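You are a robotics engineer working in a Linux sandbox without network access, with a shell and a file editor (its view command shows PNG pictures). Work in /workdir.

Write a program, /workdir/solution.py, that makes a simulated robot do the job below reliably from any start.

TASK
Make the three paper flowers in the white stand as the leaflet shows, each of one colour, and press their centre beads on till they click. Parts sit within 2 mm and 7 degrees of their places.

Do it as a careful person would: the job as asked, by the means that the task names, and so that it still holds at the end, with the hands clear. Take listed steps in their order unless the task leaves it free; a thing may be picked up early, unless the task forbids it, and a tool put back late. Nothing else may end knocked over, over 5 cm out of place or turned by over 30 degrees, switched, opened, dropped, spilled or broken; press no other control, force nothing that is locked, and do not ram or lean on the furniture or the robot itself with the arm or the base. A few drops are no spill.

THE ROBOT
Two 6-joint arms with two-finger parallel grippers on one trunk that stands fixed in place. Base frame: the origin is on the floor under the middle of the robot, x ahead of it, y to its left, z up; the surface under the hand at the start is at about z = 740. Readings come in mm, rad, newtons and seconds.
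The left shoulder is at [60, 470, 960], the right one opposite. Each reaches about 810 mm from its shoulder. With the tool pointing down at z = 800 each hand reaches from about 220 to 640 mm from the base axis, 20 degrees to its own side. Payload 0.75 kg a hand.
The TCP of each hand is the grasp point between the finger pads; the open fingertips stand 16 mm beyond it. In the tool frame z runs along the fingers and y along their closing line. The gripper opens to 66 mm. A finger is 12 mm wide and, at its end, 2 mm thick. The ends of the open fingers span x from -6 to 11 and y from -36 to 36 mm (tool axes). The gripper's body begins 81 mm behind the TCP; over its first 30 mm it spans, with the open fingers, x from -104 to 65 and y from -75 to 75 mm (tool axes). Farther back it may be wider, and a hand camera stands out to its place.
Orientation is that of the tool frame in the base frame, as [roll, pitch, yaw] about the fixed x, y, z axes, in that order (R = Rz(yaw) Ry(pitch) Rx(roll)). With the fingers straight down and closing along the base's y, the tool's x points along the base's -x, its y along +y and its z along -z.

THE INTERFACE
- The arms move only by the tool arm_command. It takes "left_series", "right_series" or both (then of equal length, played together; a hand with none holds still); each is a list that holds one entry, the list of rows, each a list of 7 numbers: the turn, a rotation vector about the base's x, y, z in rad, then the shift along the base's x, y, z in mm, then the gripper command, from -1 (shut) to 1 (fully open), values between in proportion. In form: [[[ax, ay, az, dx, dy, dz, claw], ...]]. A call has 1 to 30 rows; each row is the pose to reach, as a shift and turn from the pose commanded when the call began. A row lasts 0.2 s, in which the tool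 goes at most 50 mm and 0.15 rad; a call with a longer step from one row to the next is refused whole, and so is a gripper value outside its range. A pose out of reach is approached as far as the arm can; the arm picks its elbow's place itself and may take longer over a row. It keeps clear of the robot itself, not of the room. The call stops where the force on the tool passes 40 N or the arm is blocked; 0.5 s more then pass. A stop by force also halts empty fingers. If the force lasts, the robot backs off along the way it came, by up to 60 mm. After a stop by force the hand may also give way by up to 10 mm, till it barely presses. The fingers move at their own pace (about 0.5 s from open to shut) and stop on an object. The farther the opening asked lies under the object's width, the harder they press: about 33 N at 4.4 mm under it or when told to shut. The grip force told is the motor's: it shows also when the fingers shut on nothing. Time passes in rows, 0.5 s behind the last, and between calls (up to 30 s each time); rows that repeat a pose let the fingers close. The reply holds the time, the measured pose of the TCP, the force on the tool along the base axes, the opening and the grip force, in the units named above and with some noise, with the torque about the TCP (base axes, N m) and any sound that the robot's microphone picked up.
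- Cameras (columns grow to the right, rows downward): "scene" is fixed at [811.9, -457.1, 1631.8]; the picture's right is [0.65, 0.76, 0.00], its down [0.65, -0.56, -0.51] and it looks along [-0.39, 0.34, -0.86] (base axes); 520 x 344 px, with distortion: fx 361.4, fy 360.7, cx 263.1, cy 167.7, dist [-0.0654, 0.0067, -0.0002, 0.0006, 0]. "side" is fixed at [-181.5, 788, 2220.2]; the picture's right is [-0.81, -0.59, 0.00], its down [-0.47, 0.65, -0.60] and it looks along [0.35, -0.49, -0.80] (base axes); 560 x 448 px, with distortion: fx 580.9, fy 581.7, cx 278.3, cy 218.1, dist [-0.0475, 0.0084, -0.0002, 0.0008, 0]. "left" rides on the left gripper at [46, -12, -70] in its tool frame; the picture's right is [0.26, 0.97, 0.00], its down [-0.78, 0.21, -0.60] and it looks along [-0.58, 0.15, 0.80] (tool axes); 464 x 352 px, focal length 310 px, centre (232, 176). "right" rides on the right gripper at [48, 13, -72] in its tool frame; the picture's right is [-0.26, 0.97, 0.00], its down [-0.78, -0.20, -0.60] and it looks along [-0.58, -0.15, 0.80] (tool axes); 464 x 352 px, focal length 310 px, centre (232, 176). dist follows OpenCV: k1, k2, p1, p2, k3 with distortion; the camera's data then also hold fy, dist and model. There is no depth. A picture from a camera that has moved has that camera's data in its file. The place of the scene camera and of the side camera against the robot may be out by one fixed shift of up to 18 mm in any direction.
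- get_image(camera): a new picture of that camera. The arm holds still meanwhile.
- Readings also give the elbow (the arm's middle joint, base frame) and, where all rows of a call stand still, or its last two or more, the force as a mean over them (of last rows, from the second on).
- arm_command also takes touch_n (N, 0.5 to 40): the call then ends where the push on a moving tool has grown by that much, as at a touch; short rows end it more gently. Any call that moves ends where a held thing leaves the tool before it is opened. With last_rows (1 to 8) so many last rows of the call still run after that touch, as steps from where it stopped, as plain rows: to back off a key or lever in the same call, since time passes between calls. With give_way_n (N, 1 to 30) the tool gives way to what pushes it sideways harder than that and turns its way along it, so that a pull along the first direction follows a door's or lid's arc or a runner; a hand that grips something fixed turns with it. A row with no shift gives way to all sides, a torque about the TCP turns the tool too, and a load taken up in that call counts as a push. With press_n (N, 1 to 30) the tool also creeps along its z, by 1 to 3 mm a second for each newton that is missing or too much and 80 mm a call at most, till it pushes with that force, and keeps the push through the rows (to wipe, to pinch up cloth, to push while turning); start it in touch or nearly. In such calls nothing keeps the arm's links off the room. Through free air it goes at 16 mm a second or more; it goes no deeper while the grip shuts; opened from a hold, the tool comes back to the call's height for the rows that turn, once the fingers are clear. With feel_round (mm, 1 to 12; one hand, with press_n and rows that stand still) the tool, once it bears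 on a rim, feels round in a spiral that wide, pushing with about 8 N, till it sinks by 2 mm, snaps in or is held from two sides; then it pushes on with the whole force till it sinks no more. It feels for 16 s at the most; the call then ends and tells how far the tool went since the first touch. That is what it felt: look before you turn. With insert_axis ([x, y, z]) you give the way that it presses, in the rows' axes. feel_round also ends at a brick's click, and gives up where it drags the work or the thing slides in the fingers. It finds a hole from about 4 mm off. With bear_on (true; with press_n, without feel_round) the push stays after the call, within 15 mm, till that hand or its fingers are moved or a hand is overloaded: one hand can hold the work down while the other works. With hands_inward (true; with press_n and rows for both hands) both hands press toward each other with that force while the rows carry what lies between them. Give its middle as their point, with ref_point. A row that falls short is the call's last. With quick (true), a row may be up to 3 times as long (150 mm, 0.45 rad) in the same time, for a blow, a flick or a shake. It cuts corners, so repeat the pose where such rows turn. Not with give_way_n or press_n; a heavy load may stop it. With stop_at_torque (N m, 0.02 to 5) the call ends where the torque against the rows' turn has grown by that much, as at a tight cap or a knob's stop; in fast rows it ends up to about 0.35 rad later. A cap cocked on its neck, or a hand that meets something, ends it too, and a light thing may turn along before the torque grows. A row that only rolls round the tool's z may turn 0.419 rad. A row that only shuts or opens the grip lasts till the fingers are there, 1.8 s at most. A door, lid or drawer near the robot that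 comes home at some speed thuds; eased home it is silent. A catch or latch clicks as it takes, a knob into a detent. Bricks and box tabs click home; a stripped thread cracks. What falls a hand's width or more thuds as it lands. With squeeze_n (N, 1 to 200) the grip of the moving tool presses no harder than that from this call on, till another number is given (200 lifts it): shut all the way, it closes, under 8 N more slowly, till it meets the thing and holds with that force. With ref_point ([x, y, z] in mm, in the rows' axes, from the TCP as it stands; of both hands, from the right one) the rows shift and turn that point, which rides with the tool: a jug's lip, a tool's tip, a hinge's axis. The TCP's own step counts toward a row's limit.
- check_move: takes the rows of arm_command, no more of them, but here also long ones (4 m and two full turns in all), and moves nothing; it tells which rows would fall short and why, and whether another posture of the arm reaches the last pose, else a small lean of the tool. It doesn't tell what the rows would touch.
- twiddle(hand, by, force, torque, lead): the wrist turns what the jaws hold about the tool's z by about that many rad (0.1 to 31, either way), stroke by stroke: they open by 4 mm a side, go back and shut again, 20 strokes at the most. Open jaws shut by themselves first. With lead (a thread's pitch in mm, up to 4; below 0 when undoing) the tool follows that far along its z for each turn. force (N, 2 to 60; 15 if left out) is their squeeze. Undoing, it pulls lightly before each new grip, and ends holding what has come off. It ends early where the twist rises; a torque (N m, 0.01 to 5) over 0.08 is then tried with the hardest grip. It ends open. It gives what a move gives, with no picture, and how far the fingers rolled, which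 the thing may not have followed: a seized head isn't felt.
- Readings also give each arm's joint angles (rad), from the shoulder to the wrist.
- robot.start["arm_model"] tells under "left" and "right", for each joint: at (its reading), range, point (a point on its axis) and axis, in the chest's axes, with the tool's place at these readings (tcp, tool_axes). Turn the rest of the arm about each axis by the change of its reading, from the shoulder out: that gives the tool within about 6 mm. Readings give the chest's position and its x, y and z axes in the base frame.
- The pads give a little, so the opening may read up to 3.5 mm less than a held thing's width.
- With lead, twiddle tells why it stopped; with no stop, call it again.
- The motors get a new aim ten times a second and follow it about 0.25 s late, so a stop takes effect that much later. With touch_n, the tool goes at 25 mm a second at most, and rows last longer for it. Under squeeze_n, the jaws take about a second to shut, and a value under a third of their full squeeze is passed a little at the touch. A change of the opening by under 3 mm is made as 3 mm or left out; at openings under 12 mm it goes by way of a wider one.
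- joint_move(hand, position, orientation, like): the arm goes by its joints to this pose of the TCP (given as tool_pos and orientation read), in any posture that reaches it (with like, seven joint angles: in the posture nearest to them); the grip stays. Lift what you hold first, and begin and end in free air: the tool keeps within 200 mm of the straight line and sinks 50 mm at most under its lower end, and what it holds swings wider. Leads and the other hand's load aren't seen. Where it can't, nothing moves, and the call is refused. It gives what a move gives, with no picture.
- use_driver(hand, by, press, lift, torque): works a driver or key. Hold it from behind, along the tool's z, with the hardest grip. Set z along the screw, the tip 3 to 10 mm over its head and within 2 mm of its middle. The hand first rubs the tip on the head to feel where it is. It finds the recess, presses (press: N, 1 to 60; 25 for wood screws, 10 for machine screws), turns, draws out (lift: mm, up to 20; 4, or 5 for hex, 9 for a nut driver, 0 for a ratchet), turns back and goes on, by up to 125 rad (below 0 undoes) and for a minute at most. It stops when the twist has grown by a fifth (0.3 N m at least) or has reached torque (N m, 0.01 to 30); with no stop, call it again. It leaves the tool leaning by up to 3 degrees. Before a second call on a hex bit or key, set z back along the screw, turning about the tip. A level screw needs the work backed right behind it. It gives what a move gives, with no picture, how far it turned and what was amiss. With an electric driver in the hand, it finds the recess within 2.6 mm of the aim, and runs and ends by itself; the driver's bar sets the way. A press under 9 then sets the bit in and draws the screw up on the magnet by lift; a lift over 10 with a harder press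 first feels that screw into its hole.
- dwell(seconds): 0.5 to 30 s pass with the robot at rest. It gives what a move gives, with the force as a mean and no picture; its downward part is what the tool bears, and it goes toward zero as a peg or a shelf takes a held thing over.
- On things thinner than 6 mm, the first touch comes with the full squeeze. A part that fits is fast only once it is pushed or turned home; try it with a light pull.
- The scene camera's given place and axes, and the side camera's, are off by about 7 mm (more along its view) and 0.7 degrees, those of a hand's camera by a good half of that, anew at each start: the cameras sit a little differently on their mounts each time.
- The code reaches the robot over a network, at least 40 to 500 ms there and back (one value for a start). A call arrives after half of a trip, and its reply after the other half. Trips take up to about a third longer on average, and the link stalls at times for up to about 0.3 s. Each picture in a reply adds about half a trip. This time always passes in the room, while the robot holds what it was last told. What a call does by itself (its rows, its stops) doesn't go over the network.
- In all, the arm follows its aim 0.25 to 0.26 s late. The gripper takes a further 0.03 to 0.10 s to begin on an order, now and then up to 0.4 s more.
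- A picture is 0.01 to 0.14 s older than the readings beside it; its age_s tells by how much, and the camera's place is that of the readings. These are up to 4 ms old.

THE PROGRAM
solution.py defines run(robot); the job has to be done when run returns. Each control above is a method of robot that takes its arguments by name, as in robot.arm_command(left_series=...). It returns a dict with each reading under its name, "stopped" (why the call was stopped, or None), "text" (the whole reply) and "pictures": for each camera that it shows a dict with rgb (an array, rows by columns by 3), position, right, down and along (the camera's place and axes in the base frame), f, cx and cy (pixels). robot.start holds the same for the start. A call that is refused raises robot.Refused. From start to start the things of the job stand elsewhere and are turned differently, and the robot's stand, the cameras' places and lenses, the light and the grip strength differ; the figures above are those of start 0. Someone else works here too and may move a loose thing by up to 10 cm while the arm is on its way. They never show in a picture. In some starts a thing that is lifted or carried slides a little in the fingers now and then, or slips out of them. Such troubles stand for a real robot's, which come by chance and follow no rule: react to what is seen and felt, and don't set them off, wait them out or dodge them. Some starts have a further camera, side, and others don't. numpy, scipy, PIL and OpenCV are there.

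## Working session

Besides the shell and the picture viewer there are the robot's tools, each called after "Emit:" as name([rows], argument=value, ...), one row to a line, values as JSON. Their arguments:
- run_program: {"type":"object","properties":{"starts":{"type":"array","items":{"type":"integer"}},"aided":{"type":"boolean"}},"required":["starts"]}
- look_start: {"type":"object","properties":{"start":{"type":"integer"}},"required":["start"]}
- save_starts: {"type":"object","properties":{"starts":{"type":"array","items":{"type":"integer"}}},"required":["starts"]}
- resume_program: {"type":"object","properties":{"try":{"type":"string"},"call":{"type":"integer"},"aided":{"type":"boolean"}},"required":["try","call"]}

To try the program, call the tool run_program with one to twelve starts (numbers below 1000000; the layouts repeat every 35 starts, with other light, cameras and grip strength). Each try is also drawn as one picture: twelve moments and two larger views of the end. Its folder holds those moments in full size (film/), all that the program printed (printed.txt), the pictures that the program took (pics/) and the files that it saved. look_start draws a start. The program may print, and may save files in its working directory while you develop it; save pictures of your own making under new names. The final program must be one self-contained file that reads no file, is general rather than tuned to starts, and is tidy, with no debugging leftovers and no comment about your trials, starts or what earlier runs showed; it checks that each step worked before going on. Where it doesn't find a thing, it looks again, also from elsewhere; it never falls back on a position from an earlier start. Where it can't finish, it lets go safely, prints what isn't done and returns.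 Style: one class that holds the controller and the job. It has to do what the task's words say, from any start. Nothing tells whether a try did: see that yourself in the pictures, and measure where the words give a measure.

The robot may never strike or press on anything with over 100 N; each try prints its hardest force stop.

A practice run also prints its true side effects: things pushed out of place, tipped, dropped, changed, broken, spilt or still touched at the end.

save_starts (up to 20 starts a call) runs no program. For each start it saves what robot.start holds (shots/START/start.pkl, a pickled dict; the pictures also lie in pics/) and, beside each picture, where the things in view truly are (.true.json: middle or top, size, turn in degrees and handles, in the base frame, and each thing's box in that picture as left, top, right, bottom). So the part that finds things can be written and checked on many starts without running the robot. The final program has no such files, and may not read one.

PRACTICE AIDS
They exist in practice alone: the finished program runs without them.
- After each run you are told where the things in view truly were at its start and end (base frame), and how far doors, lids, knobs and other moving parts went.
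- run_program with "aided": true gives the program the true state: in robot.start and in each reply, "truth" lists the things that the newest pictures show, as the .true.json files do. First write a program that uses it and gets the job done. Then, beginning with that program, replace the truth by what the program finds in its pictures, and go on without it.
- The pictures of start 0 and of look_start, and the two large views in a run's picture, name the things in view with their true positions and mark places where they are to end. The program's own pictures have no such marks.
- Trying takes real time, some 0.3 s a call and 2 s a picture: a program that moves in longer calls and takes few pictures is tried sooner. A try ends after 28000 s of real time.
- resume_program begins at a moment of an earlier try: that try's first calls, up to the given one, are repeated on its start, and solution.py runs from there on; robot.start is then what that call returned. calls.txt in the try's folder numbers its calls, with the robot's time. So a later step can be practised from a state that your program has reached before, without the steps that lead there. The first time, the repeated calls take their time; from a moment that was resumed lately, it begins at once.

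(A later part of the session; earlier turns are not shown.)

```bash
cd /workdir && cat src/g_stock.py src/h_plan.py
```

```text
    # ------------------------------------------------------------ knowing the table

    def survey(self):
        """Looks at the whole table with both hands, learns the arms' errors and finds the things."""
        for side, arm in self.arms.items():
            if not arm.parked:
                self.park(side)
        offset, sighted = self.new_offset(), True
        for side, arm in self.arms.items():
            shots = self.look_round(side, offset)
            white = white_of([shot.image * arm.white for shot in shots])
            for shot in shots:
                shot.image *= arm.white / white
            arm.white = white
            self.overview += shots
            sighted &= self.find_fingers(side, [shot for shot in self.overview if shot.side == side])
        if not (sighted and self.calibrate()):
            raise RuntimeError("the pictures don't yet tell where the cameras are")
        self.find_furniture()
        self.stand.pose = find_bare_stand([without(shot, easel_body(self.easel)) for shot in self.overview])
        if self.stand.pose is None:
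            raise RuntimeError("the stand isn't seen")
        self.stand.sure = True
        if self.stand.pose[1, 0] < 0:
            self.stand.pose = self.stand.pose @ frame(axes=rotation(2, np.pi))
        self.spot_parts(self.parts, self.overview)
        return True

    def find_furniture(self):
        """Finds the two boards with their pegs, the leaflet, and where the table is bare."""
        self.boards, self.easel, self.plain = find_boards(self.overview), find_easel(self.overview), plainness(self.overview)
        pegs = [apply(board, box_corners(*rows, [BOARD_Z + 2.5])) for board, rows in zip(self.boards, PEGS)]
        leaflet = [[8 + 130 * rise, y, TABLE_Z + 260 * rise] for rise in np.linspace(0, 1, 15) for y in np.linspace(-200, 200, 21)]
        prop = box_corners((50, 90, 130, 170), (-195, 195), (TABLE_Z + 10, TABLE_Z + 40))
        self.fixtures = np.r_[balls(apply(self.easel, np.r_[leaflet, prop]), 15), balls(np.concatenate(pegs), 3)]

    def floor_under(self, points, margin=2.0):
        """The height of the stand's top, a board or else the table under points."""
        def over(pose, half):
            return (np.abs(apply(invert(pose), points)[..., :2]) < np.add(half, margin)).all(-1)

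        on_board = np.any([over(board, BOARD_HALF) for board in self.boards], 0)
        return np.where(over(self.stand.pose, STAND_HALF), STAND_Z, np.where(on_board, BOARD_Z, TABLE_Z))

    def settled(self, kind, pose):
        """A loose part's fitted pose, set upright or on its side on the floor if it is nearly so."""
        shape, middle = SHAPES[kind], apply(pose, SHAPES[kind].centre)
        if pose[2, 2] > (0.75 if kind in ROUND else 0.985):
            axes = rotation(2, heading(pose[:, 0]))
        elif kind in ROUND and abs(pose[2, 2]) < 0.75 - 0.6 * (kind == "stem"):
            axes = side_axes(kind, heading(pose[:, 2]))
        else:
            return pose
        rest = resting(shape, middle, axes, self.floor_under(middle))
        return rest if abs(apply(rest, shape.centre)[2] - middle[2]) < 4.5 else frame(middle - axes @ shape.centre, axes)

    def lookalikes(self, part):
        return [other for other in self.resting_parts(but=part) if other.colour == part.colour]

    def alone(self, shot, part, *bodies):
        """The picture without the known things that could be taken for a part."""
        others = [as_balls(other.kind, other.pose) for other in self.lookalikes(part)]
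        corners = box_corners(*[(-1, 1)] * 3)
        return without(shot, *bodies, *((body[:, None, :3] + (body[:, None, 3:] + 2) * corners).reshape(-1, 3) for body in others))

    def spot_parts(self, parts, shots):
        """Gives a place to those of some parts that the pictures show."""
        shots = [without(shot, easel_body(self.easel)) for shot in shots]
        for kinds in (["card"], ["stem"], ["collar"], CUPS, ["bead"]):
            for colour in TINTS:
                missing = [part for part in parts if part.kind in kinds and part.colour == colour]
                if missing:
                    views = [self.alone(shot, missing[0]) for shot in shots]
                    for kind, pose in self.sightings([part.kind for part in missing], colour, views):
                        part = next(part for part in missing if part.kind == kind and part.pose is None)
                        part.pose, part.sure = pose, kind != "bead"

    def sightings(self, kinds, colour, shots):
        """Parts of one colour, at most one for each of the kinds, as (kind, pose)."""
        if kinds == ["card"]:
            shape, fits = SHAPES["card"], []
            for floor in (CARD_Z, BOARD_Z, TABLE_Z, STAND_Z):
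                face = find_card(shots, floor + 3)
                if face is not None:
                    pose, miss = fit(shape, [colour], shifted(face, -3 * UP), best_views(shots, shape, face, 5),
                                     (3, 1e-3, 1e-4, 0.03), (3, 1.5))
                    fits.append((miss + 0.02 * (floor != CARD_Z), pose))
            print('card fits', [round(float(f[0]), 3) for f in fits])  # DEBUG
            return [("card", min(fits, key=lambda attempt: attempt[0])[1])] if fits else []
        found = []
        if "stem" in kinds:
            found = [("stem", pose) for pose in find_standing_stems(shots)[:len(kinds)]]
            for _, pose in found:
                self.fixtures = np.r_[self.fixtures, balls(pose[:3, 3] + box_corners((-6, 6), (-6, 6), (6, 16)), 7)]
                self.blocks.append(block_under(pose))
            shots = [without(shot, *(apply(pose, rings((9, 0), (9, STEM))) for _, pose in found)) for shot in shots]
        top = apply(self.stand.pose, SHAPES["stand"].points)
        over_stand = self.floor_under(np.dstack([GRID, GRID[..., :1]])) == STAND_Z
        for floor, allowed, hidden in ((BOARD_Z - 3, ~over_stand, [top, *self.blocks]), (STAND_Z, over_stand, [])):
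            left = list((Counter(kinds) - Counter(kind for kind, _ in found)).elements())
            if left:
                loose = find_loose([without(shot, *hidden) for shot in shots], colour, left, floor, allowed)
                found += [(kind, self.settled(kind, pose)) for kind, pose in loose]
        return found

    def viewpoints(self, side, target, distance):
        """Tool poses from which the camera looks down on a point, the best first."""
        tilts = np.radians(np.repeat([28, 20, 36, 44, 52, 60, 5], 24))
        axes = leaning(np.tile(np.arange(24) * np.pi / 12, 7), tilts)
        eye = self.arms[side].model.mount[:3, 3]
        poses = frame(target - axes @ (eye + distance * unit(FINGERTIPS + [4, 0, 0] - eye)), axes)
        costs = self.pose_costs(side, poses, OPEN, self.obstacles(), 10, least=12) + 3 * (tilts - np.radians(28)) ** 2
        costs += 0.1 * length(self.joints_for(side, poses) - self.arms[side].joints)
        return poses[np.argsort(costs)[:np.isfinite(costs).sum()]]

    def views_of(self, target, distance, count=2):
        """Pictures of a point from different directions, taken one by one, by the working hand if it gets there."""
        sides = sorted(SIDES, key=lambda side: length(target - SHOULDER[side]) + 120 * self.arms[side].parked)
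        ways = np.zeros((0, 3))
        for side in sides:
            arm = self.arms[side]
            for pose in self.viewpoints(side, target, distance):
                way = unit(apply(pose, arm.model.mount[:3, 3]) - target)
                if len(ways) < count and (length(ways - way) > 0.35).all():
                    if not arm.held:
                        self.set_opening(side, OPEN)
                    self.travel(side, pose)
                    ways = np.r_[ways, [way]]
                    yield self.past_load(self.look(side))

    def locate(self, part):
        """Finds a loose part: from close by where it was last, else from farther off, else on the whole table."""
        shape = SHAPES[part.kind]
        if part.pose is not None:
            part.last = apply(part.pose, shape.centre)
        part.pose, part.sure = None, False
        for distance in (140, 270)[shape.size > 60:] if part.last is not None else ():
            self.spot_parts([part], list(self.views_of(part.last, distance)))
            if part.pose is not None:
                part.sure |= distance < 200
                return
        offset = self.new_offset()
        shots = [shot for side in SIDES if not self.arms[side].held for shot in self.look_round(side, offset)]
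        self.spot_parts([part], shots)
        if part.pose is None:
            part.last = None
            raise RuntimeError(f"a {part.colour} {NAMES[part.kind]} isn't seen")

    def move_stand(self, pose):
        """Notes the stand's pose, turned like the one known before, for it and for all that it holds."""
        pose = pose @ frame(axes=rotation(2, np.pi * (pose[:3, 0] @ self.stand.pose[:3, 0] < 0)))
        for part in self.parts:
            if part.placed:
                part.pose = pose @ invert(self.stand.pose) @ part.pose
        self.stand.pose, self.stand.sure = pose, True

    def locate_stand(self):
        """Finds the stand again, near where it was."""
        middle = self.stand.pose[:3, 3]
        shots = [without(shot, easel_body(self.easel)) for x in (-PITCH, PITCH)
                 for shot in self.views_of(apply(self.stand.pose, [x, 0, 0]), 330)]
        near = length(GRID - middle[:2]) < 130
        pose = find_dressed_stand(shots, near) if self.parts[0].placed else find_bare_stand(shots, near)
        if pose is None:
            raise RuntimeError("the stand isn't seen")
        self.move_stand(pose)
        for flower in self.flowers:
            flower.lean = np.zeros(3)

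    # ------------------------------------------------------------ choosing grasps

    def pose_costs(self, side, poses, opening, obstacles, headroom, slack=0.0, least=0.0, keep=None):
        """How poor tool poses are, for the arm and for the room round the hand; infinite for those that won't do.

        Slack widens the joints' ranges, and least is the gap that the hand needs. With keep, only so many poses
        along the last axis are considered: those that suit the arm best.
        """
        costs = sum(strain(self.joints_for(side, shifted(poses, up * UP)), slack) for up in (0, headroom))
        ends = apply(poses, finger_ends(opening))
        if keep:
            costs[costs > np.sort(costs, -1)[..., :keep].max(-1, keepdims=True)] = np.inf
        able = np.isfinite(costs)
        if able.any():
            gaps = np.minimum(*(self.room(side, shifted(poses[able], up * UP), opening, obstacles, load=False)
                                for up in (0, 20))) - least
            clear = (ends[able][..., 2] - self.floor_under(ends[able])).min(-1) > 0.5 + min(least, 0)
            costs[able] += np.where(clear & (gaps > 0), 2 * np.exp(-np.abs(gaps) / 4), np.inf)
        return costs

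    def take_costs(self, part, pose, slack=0.0, keep=None):
        """The costs of picking a part up from a pose, by hand, grasp and turn."""
        table, obstacles = GRASPS[part.kind], self.obstacles(but=part)
        usable = table.lying == (part.kind in ROUND and pose[2, 2] < 0.5)
        tools = pose @ table.symmetry @ table.poses[usable, None]
        costs = np.full((len(SIDES), len(usable), len(table.symmetry)), np.inf)
        for k, side in enumerate(SIDES):
            costs[k, usable] = self.pose_costs(side, tools, table.gape, obstacles, 40, slack, -10 * slack, keep)
        if table.lying[usable].any():
            costs[:, usable] += np.where(np.abs(tools[..., 2, 1]) < 0.1, 0, np.inf)
        return costs + table.costs[:, None]

    def give_costs(self, side, part, goal, grasps, leans=(0.0,), slack=0.0, keep=None):
        """Tool poses that bring a part to a goal, and their costs, by grasp and then by turn and lean.

        A part that will right itself may be let go leaning about the fingers' closing line.
        """
        shape, table, leans = SHAPES[part.kind], GRASPS[part.kind], np.array(leans)
        leant = grasps[:, None] @ frame(axes=rotation(1, leans))
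        tools = (goal @ table.symmetry[:, None] @ leant[:, None]).reshape(len(grasps), -1, 4, 4)
        carried = tools @ invert(grasps)[:, None]
        shifts = apply(goal, shape.centre) - apply(carried, shape.centre)
        shifts[..., 2] = lowest(shape, goal) - (carried[..., 2, :] @ np.c_[shape.hull, np.ones(len(shape.hull))].T).min(-1)
        tools, opening, obstacles = shifted(tools, shifts), min(table.width + 6, OPEN), self.obstacles(but=part)
        ends = apply(tools, finger_ends(opening))
        lifts = np.maximum((self.floor_under(ends) + 1 - ends[..., 2]).max(-1), 0)
        tools = shifted(tools, lifts[..., None] * UP)
        if part.kind == "bead":
            obstacles = obstacles[length(obstacles[:, :2] - goal[:2, 3]) > SHAPES["small"].radius + 3]
        costs = self.pose_costs(side, tools, opening, obstacles, 35, slack, -40 * slack, keep)
        return tools, costs + lifts / 2 + np.tile((leans / 0.25) ** 2, len(table.symmetry))

    def goal_costs(self, part, goal, leans=(0.0,), keep=None):
        """The cost of bringing a part to a goal, by hand and grasp."""
        return np.array([self.give_costs(side, part, goal, GRASPS[part.kind].poses, leans, keep=keep)[1].min(1) for side in SIDES])

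    def final_costs(self, part, flower):
        """The cost of putting a part in its place, by hand and grasp. A bead goes on only if it was taken upright."""
        costs = self.goal_costs(part, self.release_pose(part.kind, flower))
        return np.where(GRASPS[part.kind].lying & (part.kind == "bead"), np.inf, costs)

    def rests(self, part, lying):
        """Poses at which a part can be put down on the bare table, within reach of both hands or close to one.

        A stem stands only in a free hole.
        """
        shape = SHAPES[part.kind]
        if part.kind == "stem" and not lying:
            return [self.seat("stem", flower) for flower in self.flowers if "stem" not in flower.parts]
        cells = GRID[::6, ::6].reshape(-1, 2)
        obstacles = self.obstacles(but=part)
        gaps = np.minimum(on_grid(self.plain, cells), (length(cells[:, None] - obstacles[:, :2]) - obstacles[:, 3]).min(1))
        cells, gaps = cells[gaps > shape.radius + 10], gaps[gaps > shape.radius + 10]
        reaches = np.array([length(cells - SHOULDER[side][:2]) for side in SIDES])
        cramped = 3 * np.maximum(shape.radius + 45 - gaps, 0)
        places = []
        for merit, count in ((reaches.max(0), 3 if lying else 8), *((np.abs(reach - 400), 2 if lying else 4) for reach in reaches)):
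            costs = merit + cramped
            for _ in range(min(count, len(cells))):
                places.append(cells[np.argmin(costs)])
                costs = costs + 1000 * (length(cells - places[-1]) < 35)
        if lying:
            turns = [side_axes(part.kind, angle) for angle in np.arange(12) * np.pi / 6]
        else:
            turns = rotation(2, {"card": np.arange(8) * np.pi / 8, "bead": [0]}.get(part.kind, [0, SIXTH / 2]))
        poses = [resting(shape, place, axes, self.floor_under(np.r_[place, 0])) for place in places for axes in turns]
        bodies = [as_balls(part.kind, pose) for pose in poses]
        return [pose for pose, body in zip(poses, bodies) if (on_grid(self.plain, body) > body[:, 3] + 4).all()
                and (length(body[::3, None, :2] - obstacles[:, :2]) - obstacles[:, 3]).min() > 10]

    def detours(self, part, flower, lying):
        """Rests for a part, what it costs to go on from each, and what it costs to go on by them from each grasp."""
        rests = self.rests(part, False) + (self.rests(part, True) if lying else [])
        if not rests:
            return Record(rests=[], onward=[], costs=np.full((len(SIDES), len(GRASPS[part.kind].poses)), np.inf))
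        takes = np.array([self.take_costs(part, rest, keep=3).min(2) for rest in rests])
        gives = np.array([self.goal_costs(part, shifted(rest, DROP * UP), leans_at(part.kind, rest), keep=3) for rest in rests])
        costs = final = self.final_costs(part, flower)
        for _ in range(3):
            onward = (takes + np.minimum(final, costs)).min((1, 2)) + RELAY
            costs = (gives + onward[:, None, None]).min(0)
        return Record(rests=rests, onward=onward, costs=costs)

    def plan(self, part, flower):
        """The hand and grasp with which to take a part to its place, or first to a rest."""
        table, takes = GRASPS[part.kind], self.take_costs(part, part.pose)
        if takes.min() == np.inf:
            takes = self.take_costs(part, part.pose, slack=0.12)
        final = costs = self.final_costs(part, flower)
        detours = None
        for lying in (False, True)[:1 + (part.kind in ROUND and part.pose[2, 2] < 0.5)]:
            if (takes.min(2) + costs).min() > RELAY * (1 + 2 * lying):
                detours = self.detours(part, flower, lying)
                costs = np.minimum(final, detours.costs)
        totals = takes + costs[..., None]
        if totals.min() == np.inf:
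            part.sure = False
            raise RuntimeError(f"no grasp is found for a {part.colour} {NAMES[part.kind]}")
        hand, grasp, turned = np.unravel_index(np.argmin(totals), totals.shape)
        print('plan', part.kind, SIDES[hand], 'cost %.1f' % totals.min(), 'take %.1f' % takes[hand, grasp, turned], 'grasp', grasp, 'relay' if final[hand, grasp] > costs[hand, grasp] else 'direct')  # DEBUG
        return Record(side=SIDES[hand], grasp=table.symmetry[turned] @ table.poses[grasp],
                      detours=detours if final[hand, grasp] > costs[hand, grasp] else None)

    def choose(self, parts, flower):
        """Of some like parts, the one to use for a flower, minding the flowers that still need one."""
        if len(parts) == 1:
            return parts[0]
        flowers = [flower] + [other for other in self.flowers if other is not flower and parts[0].kind not in other.parts]
        takes = [self.take_costs(part, part.pose).min(2) for part in parts]
        finals = [self.final_costs(parts[0], each) for each in flowers[:len(parts)]]
        costs = [[min((take + final).min(), 2 * RELAY + min(take.min(), 50)) for take in takes] for final in finals]
        return parts[linear_sum_assignment(costs * np.linspace(1.2, 1, len(parts))[:, None])[1][0]]

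    def seat(self, kind, flower):
        """Where a part belongs."""
        if kind == "card":
            return shifted(self.stand.pose, -RECESS * UP)
        height, spin, _ = STACK[kind]
        return self.stand.pose @ frame([flower.x, 0, height - flower.depth], rotation(2, spin))

    def release_pose(self, kind, flower):
        """Where a part is let go, to drop into its place."""
        if kind == "stem":
            return shifted(self.seat(kind, flower), (flower.depth - RECESS - ENTRY) * UP)
        return shifted(self.seat(kind, flower), (RECESS + 4.0 if kind == "card" else STACK[kind][2]) * UP)

    def pin_top(self, flower):
        return apply(self.seat("stem", flower), STEM * UP) + flower.lean
```

```bash
cd /workdir && cat src/i_skills.py src/j_job.py src/z_run.py
```

```text
    # ------------------------------------------------------------ handling

    def shut(self, side, squeeze):
        self.set_opening(side, 0)
        self.send(side, [self.arms[side].aim] * 2, squeeze_n=squeeze)

    def grips(self, side):
        """Whether the shut fingers stand as far apart as their part is wide."""
        arm = self.arms[side]
        width = GRASPS[arm.held.part.kind].width
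        return max(0.8 * width - 4, 2) < arm.opening < width + 3

    def let_go(self, side, pose):
        """Opens the fingers a little and notes the pose that the part should drop into."""
        arm = self.arms[side]
        part, arm.held = arm.held.part, None
        part.pose = pose
        self.set_opening(side, min(GRASPS[part.kind].width + (5 if part.kind == "bead" else 12), OPEN))
        self.send(side, [arm.aim] * 3)

    def seen_from(self, side, poses, points):
        """Where points would lie in the hand's picture at other poses of the tool."""
        shot = self.arms[side].shot
        return project(shot, apply(shot.tool @ invert(poses), points))

    def check_place(self, part, shot):
        """Corrects a loose part's pose from a close picture, and makes sure that it lies about as expected."""
        shape, before = SHAPES[part.kind], part.pose
        if part.kind == "stem" and before[2, 2] > 0.5:
            top = find_pin(shot, apply(before, STEM * UP), 6)
            part.sure, pose = top is not None, before if top is None else frame(top - STEM * UP)
        else:
            view = self.alone(stalk_view(shot, before) if part.kind == "stem" else shot, part)
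            pose, miss = refit(part.kind, part.colour, before, [view], 4)
            part.sure, pose = miss < FAIR_MISS[part.kind], self.settled(part.kind, pose)
            print('check', part.kind, _p(before), '->', _p(pose), round(float(miss), 3))  # DEBUG
        if part.sure:
            part.pose = pose
        if not part.sure or length(apply(pose, shape.hull) - apply(before, shape.hull)).max() > 9:
            raise RuntimeError(f"the {NAMES[part.kind]} isn't where it was")

    def pick(self, part, plan):
        """Takes a part up, with a last look at it from just above."""
        side, table = plan.side, GRASPS[part.kind]
        arm, tool = self.arms[side], part.pose @ plan.grasp
        body = apply(part.pose, SHAPES[part.kind].hull)
        above = shifted(tool, max(45, body[:, 2].max() + 18 - apply(tool, FINGERTIPS)[2]) * UP)
        opening = OPEN if self.room(side, above[None], OPEN, self.obstacles())[0] > 12 else table.gape
        free = self.past_fingers(Record(**{**vars(arm.shot), "opening": opening}))
        in_view = part.kind in ("card", "stem") or sample(free, self.seen_from(side, above, body)).mean() > 0.6
        if not in_view:
            self.check_place(part, next(self.views_of(body.mean(0), 140, 1), arm.shot))
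        self.set_opening(side, opening)
        self.travel(side, above)
        if in_view:
            self.check_place(part, self.look(side))
        tool = part.pose @ plan.grasp
        self.set_opening(side, table.gape)
        self.steer(side, shifted(tool, 14 * UP), within=(1.5, 2.0), tries=2, pace=12.0)
        miss = self.steer(side, tool, tries=3, pace=6.0)
        part.sure = False
        if length(miss) > 3:
            raise RuntimeError(f"the fingers don't get round the {NAMES[part.kind]}")
        self.shut(side, table.squeeze)
        off = invert(self.tool_pose(side)) @ tool
        centred = frame(apply(off, FINGERTIPS) * [1, 0, 1], turn(turn_between(frame(), off) * [0, 1, 0])) @ frame(-FINGERTIPS)
        arm.held = Record(part=part, pose=centred @ invert(plan.grasp), detours=plan.detours, tries=0)
        print('shut', part.kind, side, arm.opening, 'miss', miss.round(1), _p(tool))  # DEBUG
        if not self.grips(side):
            self.let_go(side, part.pose)
            raise RuntimeError(f"the fingers missed the {NAMES[part.kind]}")
        self.rise(side, 45 if part.kind == "stem" else 35, pace=6.0)
        self.fit_load(self.look(side))

    def past_load(self, shot):
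        """The picture without what the hand holds."""
        held = self.arms[shot.side].held
        if not held:
            return shot
        shape = SHAPES[held.part.kind]
        return without(shot, apply(shot.tool @ held.pose, shape.hull + 1.5 * np.sign(shape.hull - shape.centre)))

    def fit_load(self, shot):
        """Finds how the part lies in the hand; returns whether the picture showed that well."""
        held = self.arms[shot.side].held
        part, pose = held.part, shot.tool @ held.pose
        if not self.grips(shot.side):
            raise RuntimeError(f"the {NAMES[part.kind]} has slipped from the fingers")
        view = self.alone(stalk_view(shot, pose) if part.kind == "stem" else shot, part)
        if shown(view, SHAPES[part.kind], pose) < 0.15:
            print('load hidden')  # DEBUG
            return False
        pose, miss = refit(part.kind, part.colour, pose, [view])
        print('load', part.kind, 'moved', (pose - shot.tool @ held.pose)[:3, 3].round(1), 'turn', np.degrees(turn_between(shot.tool @ held.pose, pose)).round(1), 'miss %.3f shown %.2f' % (miss, shown(view, SHAPES[part.kind], pose)), shot.opening)  # DEBUG
        if miss < FAIR_MISS[part.kind] + 0.1:
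            held.pose = invert(shot.tool) @ pose
        return miss < FAIR_MISS[part.kind]

    def peek(self, side, pose, points, other=None):
        """A picture of some points past the hand's load, from near a pose, with little behind the load that looks like it.

        Given another picture, it is taken from a different direction than that one.
        """
        arm = self.arms[side]
        beside = self.past_load(arm.shot).clear
        shifts = np.concatenate([ring(radius, lift, count=16) for radius in range(0, 121, 8) for lift in (0, 15, 35)])
        free = grow(np.pad(beside, 1), -9)[1:-1, 1:-1]
        shifts = shifts[sample(free, self.seen_from(side, shifted(pose, shifts), points)).all(-1)]
        poses, eye = shifted(pose, shifts), arm.model.mount[:3, 3]
        ways = unit(points.mean(0) - apply(poses, eye))
        costs = length(shifts) / 50 + 3 * length(ways[:, :2]) + 0.3 * strain(self.joints_for(side, poses), 0.1)
        for part in self.lookalikes(arm.held.part):
            pixels = self.seen_from(side, poses, as_balls(part.kind, part.pose)[:, :3])
            costs += np.minimum(0.15 * sample(grow(arm.shot.clear & ~beside, 6), pixels).sum(-1), 1.5)
        if other:
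            costs -= 9 * np.minimum(length(ways - unit(points.mean(0) - other.pose[:3, 3])), 0.45)
        obstacles = self.obstacles()
        for k in np.argsort(costs)[:np.isfinite(costs).sum()]:
            if self.room(side, poses[k:k + 1], arm.opening, obstacles)[0] > 6:
                self.travel(side, poses[k])
                return self.look(side)
        return None

    def sight(self, side, pose, finder, guess, reach):
        """Finds a hole or a pin past the hand's load, and checks the load too; None if there is no view of it."""
        shot = None
        for _ in range(3):
            shot = self.peek(side, pose, guess + ring(reach, 0), shot)
            if shot is None:
                return None
            self.fit_load(shot)
            spot = finder(self.past_load(shot), guess, reach)
            if spot is not None:
                print('sight', (spot - guess).round(1))  # DEBUG
                return spot
        self.stand.sure = False
        raise RuntimeError("the stand isn't where it was")

    def tool_for(self, side, kind, flower):
        """The tool's pose in the frame of the held part's place, chosen anew if the part has turned in the fingers."""
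        held = self.arms[side].held
        goal = self.release_pose(kind, flower)
        tools, costs = self.give_costs(side, held.part, goal, invert(held.pose)[None], slack=0.06)
        costs = costs[0] + 0.1 * length(self.joints_for(side, tools[0]) - self.arms[side].joints)
        if costs.min() == np.inf:
            held.tries = TRIES_PER_GRASP
            raise RuntimeError(f"the {NAMES[kind]} sits badly in the fingers")
        return shifted(tools[0, np.argmin(costs)], -goal[:3, 3])

    def line_up(self, side, flower, finder, guess, reach, height):
        """Finds a hole or pin from a height over it; returns it and the tool's pose with the held part's foot there."""
        kind = self.arms[side].held.part.kind
        for _ in range(2):
            planned = self.tool_for(side, kind, flower)
            guess = self.sight(side, shifted(planned, guess + height * UP), finder, guess, reach)
            if guess is None:
                raise RuntimeError(f"there is no view past the {NAMES[kind]}")
            tool = self.tool_for(side, kind, flower)
            if length(turn_between(planned, tool)) < 0.12:
                break
        return guess, shifted(tool, guess)

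    def lower(self, side, tool, heights, contact):
        """Brings the held part down in exact steps toward a pose of the tool; under a height it may be touching."""
        foot = self.arms[side].held.pose[:3, 3]
        for height in heights:
            miss = self.steer(side, shifted(tool, height * UP), foot, (0.55, 1.3), 4 if height > contact else 1)
        print('lowered', heights[-1], miss.round(1))  # DEBUG
        return miss

    def went_in(self, side, miss):
        """Whether the held part came down freely, without being pushed up or over in the fingers; and the picture."""
        held, shot = self.arms[side].held, self.look(side)
        before = held.pose
        if not self.fit_load(shot):
            held.pose = before
        change = shot.tool @ held.pose @ invert(before) @ invert(shot.tool)
        middle = apply(shot.tool @ before, SHAPES[held.part.kind].centre)
        return miss[2] + (apply(change, middle) - middle)[2] < 3 and change[2, 2] > 0.985, shot

    def put_down(self, side, flower):
        """Sets the held part down on the bare table, at the rest from which it gets on best."""
        held = self.arms[side].held
        part, best = held.part, Record(cost=np.inf)
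        for detours in ([held.detours] if held.detours else []) + [None]:
            detours = detours or self.detours(part, flower, part.kind in ROUND)
            for rest, onward in zip(detours.rests, np.minimum(detours.onward, 50)):
                tools, costs = self.give_costs(side, part, shifted(rest, DROP * UP), invert(held.pose)[None],
                                               leans_at(part.kind, rest), 0.02, 8)
                if costs.min() + onward < best.cost:
                    best = Record(cost=costs.min() + onward, rest=rest, tool=tools[0, np.argmin(costs)])
            if best.cost < np.inf:
                break
        else:
            raise RuntimeError(f"there is no room to put the {NAMES[part.kind]} down")
        print('put down', _p(best.rest), _p(best.tool), round(best.cost, 1))  # DEBUG
        for each in self.flowers:
            if np.allclose(best.rest, self.seat("stem", each)):
                return self.plant(side, each)
        self.travel(side, shifted(best.tool, 16 * UP))
        self.steer(side, shifted(best.tool, 5 * UP), within=(3.0, 1.5), tries=2)
        self.steer(side, best.tool, within=(3.0, 1.0), tries=2, pace=3.0)
        self.let_go(side, best.rest)
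        part.sure = part.kind not in ROUND
        self.rise(side, 35)

    def back_off(self):
        """After a mishap: lifts the working hand clear, and finds out whether it still holds its part."""
        for side, arm in self.arms.items():
            if arm.parked or not self.overview:
                continue
            if self.tool_pose(side)[2, 3] < 940:
                self.rise(side, 35)
            if arm.held:
                self.shut(side, GRASPS[arm.held.part.kind].squeeze)
            if arm.held and not self.grips(side):
                part, place = arm.held.part, apply(self.tool_pose(side) @ arm.held.pose, SHAPES[arm.held.part.kind].centre)
                print(f"A {NAMES[part.kind]} has left the hand.")
                self.let_go(side, None)
                part.sure, part.last = False, np.r_[place[:2], self.floor_under(place) + 8]

    # ------------------------------------------------------------ the steps

    def lay_card(self, side, _):
        """Drops the card into the stand's recess, which two of its holes tell the place of."""
        held = self.arms[side].held
        hover = shifted(self.tool_for(side, "card", None), self.stand.pose[:3, 3] + 18 * UP)
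        holes = {}
        for x in (-PITCH, PITCH, 0.0):
            hole = self.sight(side, hover, find_hole, apply(self.stand.pose, [x, 0, -RECESS]), 8) if len(holes) < 2 else None
            if hole is not None:
                holes[x] = hole
        if len(holes) < 2:
            raise RuntimeError("there is no view past the card")
        low, high = sorted(holes)
        along = holes[high] - holes[low]
        if abs(length(along) - (high - low)) > 2.5:
            self.stand.sure = False
            raise RuntimeError("the stand's holes don't agree")
        middle = (holes[low] + holes[high] - (low + high) * unit(along)) / 2
        self.move_stand(frame(middle + RECESS * UP, rotation(2, heading(along))))
        self.travel(side, shifted(self.tool_for(side, "card", None), self.stand.pose[:3, 3] + 18 * UP))
        self.fit_load(self.look(side))
        tool = shifted(self.tool_for(side, "card", None), self.release_pose("card", None)[:3, 3])
        self.lower(side, tool, (5, 0), -1)
        self.let_go(side, self.seat("card", None))
        self.rise(side, 50)
        shots = [self.look(side)]
        self.rise(side, 60, pace=15.0)
        pose, miss = fit(SHAPES["card"], ["green"], held.part.pose, shots + [self.look(side)], (4, 4, 0.05, 0.05), (4, 2, 0, 0))
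        print('card seat', _p(invert(self.seat('card', None)) @ pose), miss)  # DEBUG
        return True

    def plant(self, side, flower):
        """Stands a stem in its hole."""
        part = self.arms[side].held.part
        _, tool = self.line_up(side, flower, find_hole, apply(self.stand.pose, [flower.x, 0, -RECESS]), 5, 16)
        self.travel(side, shifted(tool, 16 * UP))
        if not self.went_in(side, self.lower(side, tool, (9, 5, 1, -3, -8, -ENTRY), RECESS))[0]:
            raise RuntimeError("the stem missed its hole")
        self.let_go(side, self.seat("stem", flower))
        self.rise(side, 65)
        flower.lean = np.zeros(3)
        nominal = self.pin_top(flower)
        for shot in chain([self.look(side)], self.views_of(nominal, 130)):
            top = find_pin(shot, nominal, 7)
            if top is not None:
                flower.lean, part.sure = top - nominal, True
                print('planted', flower.lean.round(1))  # DEBUG
                return True
        part.last, part.pose = self.stand.pose[:3, 3], None
        raise RuntimeError("the stem doesn't stand in its hole")

    def over_pin(self, side, flower):
        """Leads the held part onto the tip of a flower's pin; returns the tool's pose with the part's foot at the tip."""
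        held, nominal = self.arms[side].held, self.pin_top(flower) - flower.lean
        height = max(self.pin_top(each)[2] for each in self.flowers) - nominal[2] + 10
        top, tool = self.line_up(side, flower, find_pin, self.pin_top(flower), 8, height)
        flower.lean = top - nominal
        self.travel(side, shifted(tool, 13 * UP))
        entered, shot = self.went_in(side, self.lower(side, tool, (7, 4, 2, 0, -2, -4.5), 0))
        if not entered or (held.part.kind != "bead" and self.pin_offset(shot, flower) > 1.8):
            raise RuntimeError(f"the {NAMES[held.part.kind]} missed the pin")
        return tool

    def pin_offset(self, shot, flower):
        """How far the pin's top is seen from the held part's axis; NaN if it isn't seen."""
        pose, top = shot.tool @ self.arms[shot.side].held.pose, self.pin_top(flower)
        due = apply(pose, apply(invert(pose), top) * UP)
        seen = find_pin(shot, due, 3.5)
        print('pin offset', None if seen is None else (seen - due).round(1))  # DEBUG
        return np.nan if seen is None else length(seen - due)

    def upright_shift(self, flower):
        """The shift that brings a leaning pin back near its place."""
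        return -flower.lean * max(1 - 1.5 / max(length(flower.lean), 1e-6), 0)

    def thread(self, side, flower):
        """Threads a collar or a cup onto a flower's pin."""
        kind = self.arms[side].held.part.kind
        tool, shift = self.over_pin(side, flower), self.upright_shift(flower)
        depth = self.pin_top(flower)[2] - self.release_pose(kind, flower)[2, 3]
        flower.lean = flower.lean + shift
        entered, shot = self.went_in(side, self.lower(side, shifted(tool, shift), np.linspace(-4.5, -depth, int(depth / 7) + 2)[1:], 0))
        if not entered and not self.pin_offset(shot, flower) < 1.8:
            raise RuntimeError(f"the {NAMES[kind]} doesn't slide down the pin")
        self.pin_offset(shot, flower)  # DEBUG
        self.let_go(side, shifted(self.seat(kind, flower), 0.9 * flower.lean))
        self.rise(side, depth + 20)
        self.look(side)  # DEBUG
        return True

    def press(self, side, start, force):
        """Bears straight down with the fingertips, by commanding what the soft joints give under that force."""
        arm = self.arms[side]
        lever = jacobian(side, arm.joints)
        lever = lever[:3] + np.cross(lever[3:].T, self.tool_pose(side)[:3, :3] @ arm.held.pose[:3, 3]).T
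        aim = forward(side, inverse(side, start) - force * lever[2] / 1000 / STIFFNESS)
        self.send(side, [aim] * 2)

    def cap(self, side, flower):
        """Puts a bead on a flower's pin and presses it till it clicks."""
        arm = self.arms[side]
        tool, shift = self.over_pin(side, flower), self.upright_shift(flower)
        seat = self.seat("bead", flower)
        self.lower(side, shifted(tool, shift), [seat[2, 3] - self.pin_top(flower)[2]], 0)
        self.shut(side, 200)
        start, clicked = arm.aim, False
        for force in range(3, 40, 3):
            self.press(side, start, force)
            clicked = "click" in self.reply["text"]
            print('press', force, clicked, ((self.tool_pose(side) @ arm.held.pose)[:3, 3] - seat[:3, 3]).round(1), self.reply[side + '_ft_force'], arm.opening)  # DEBUG
            if clicked:
                break
        self.look(side)  # DEBUG
        self.press(side, start, force / 2)
        self.press(side, start, 0)
        self.let_go(side, seat)
        self.rise(side, 35)
        self.look(side)  # DEBUG
        return True

    def advance(self, kind, flower):
        """Does the next thing toward putting one part in its place; returns True when it is there."""
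        side = next((side for side, arm in self.arms.items() if arm.held), None)
        if not self.stand.sure:
            self.locate_stand()
        if side is None:
            parts = [part for part in self.parts if part.kind == kind and not part.placed
                     and (kind not in CUPS or part.colour == flower.colour)]
            known = [part for part in parts if part.pose is not None]
            part = self.choose(known, flower) if known else parts[0]
            if part.sure:
                self.pick(part, self.plan(part, flower))
            else:
                self.locate(part)
            return False
        held = self.arms[side].held
        held.tries += 1
        if held.detours or held.tries > TRIES_PER_GRASP:
            self.put_down(side, flower)
            return False
        {"card": self.lay_card, "stem": self.plant, "bead": self.cap}.get(kind, self.thread)(side, flower)
        held.part.placed = True
        if flower:
            flower.parts[kind] = held.part
        return True

    def persist(self, action, *arguments, mishaps):
        """Repeats an action till it reports success, getting over so many mishaps."""
        for _ in range(4 * mishaps + 8):
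            try:
                if self.troubled:
                    self.back_off()
                    self.troubled = False
                if action(*arguments):
                    return True
            except (RuntimeError, self.robot.Refused) as trouble:
                print(f"Trouble: {trouble}.")
                self.troubled, mishaps = True, mishaps - 1
                if mishaps < 0:
                    break
        return False

    def withdraw(self):
        """Puts down what a hand still holds and takes both hands away."""
        for side, arm in self.arms.items():
            if arm.held:
                self.put_down(side, self.flowers[-1])
            if not arm.parked:
                self.park(side)
        return True

    def work(self):
        steps = [("card", None)] + [(kind, flower) for kind in STACK for flower in self.flowers]
        if self.stand.sure or self.persist(self.survey, mishaps=2):
            steps = steps[sum(part.placed for part in self.parts):]  # DEBUG
            while steps and self.persist(self.advance, *steps[0], mishaps=8):
                steps.pop(0)
        self.persist(self.withdraw, mishaps=3)
        for kind, flower in steps:
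            print(f"Not done: the {NAMES[kind]}" + (f" of the {flower.colour} flower." if flower else "."))
        if not steps:
            print("The three flowers are made.")


def run(robot):
    Florist(robot).work()
```

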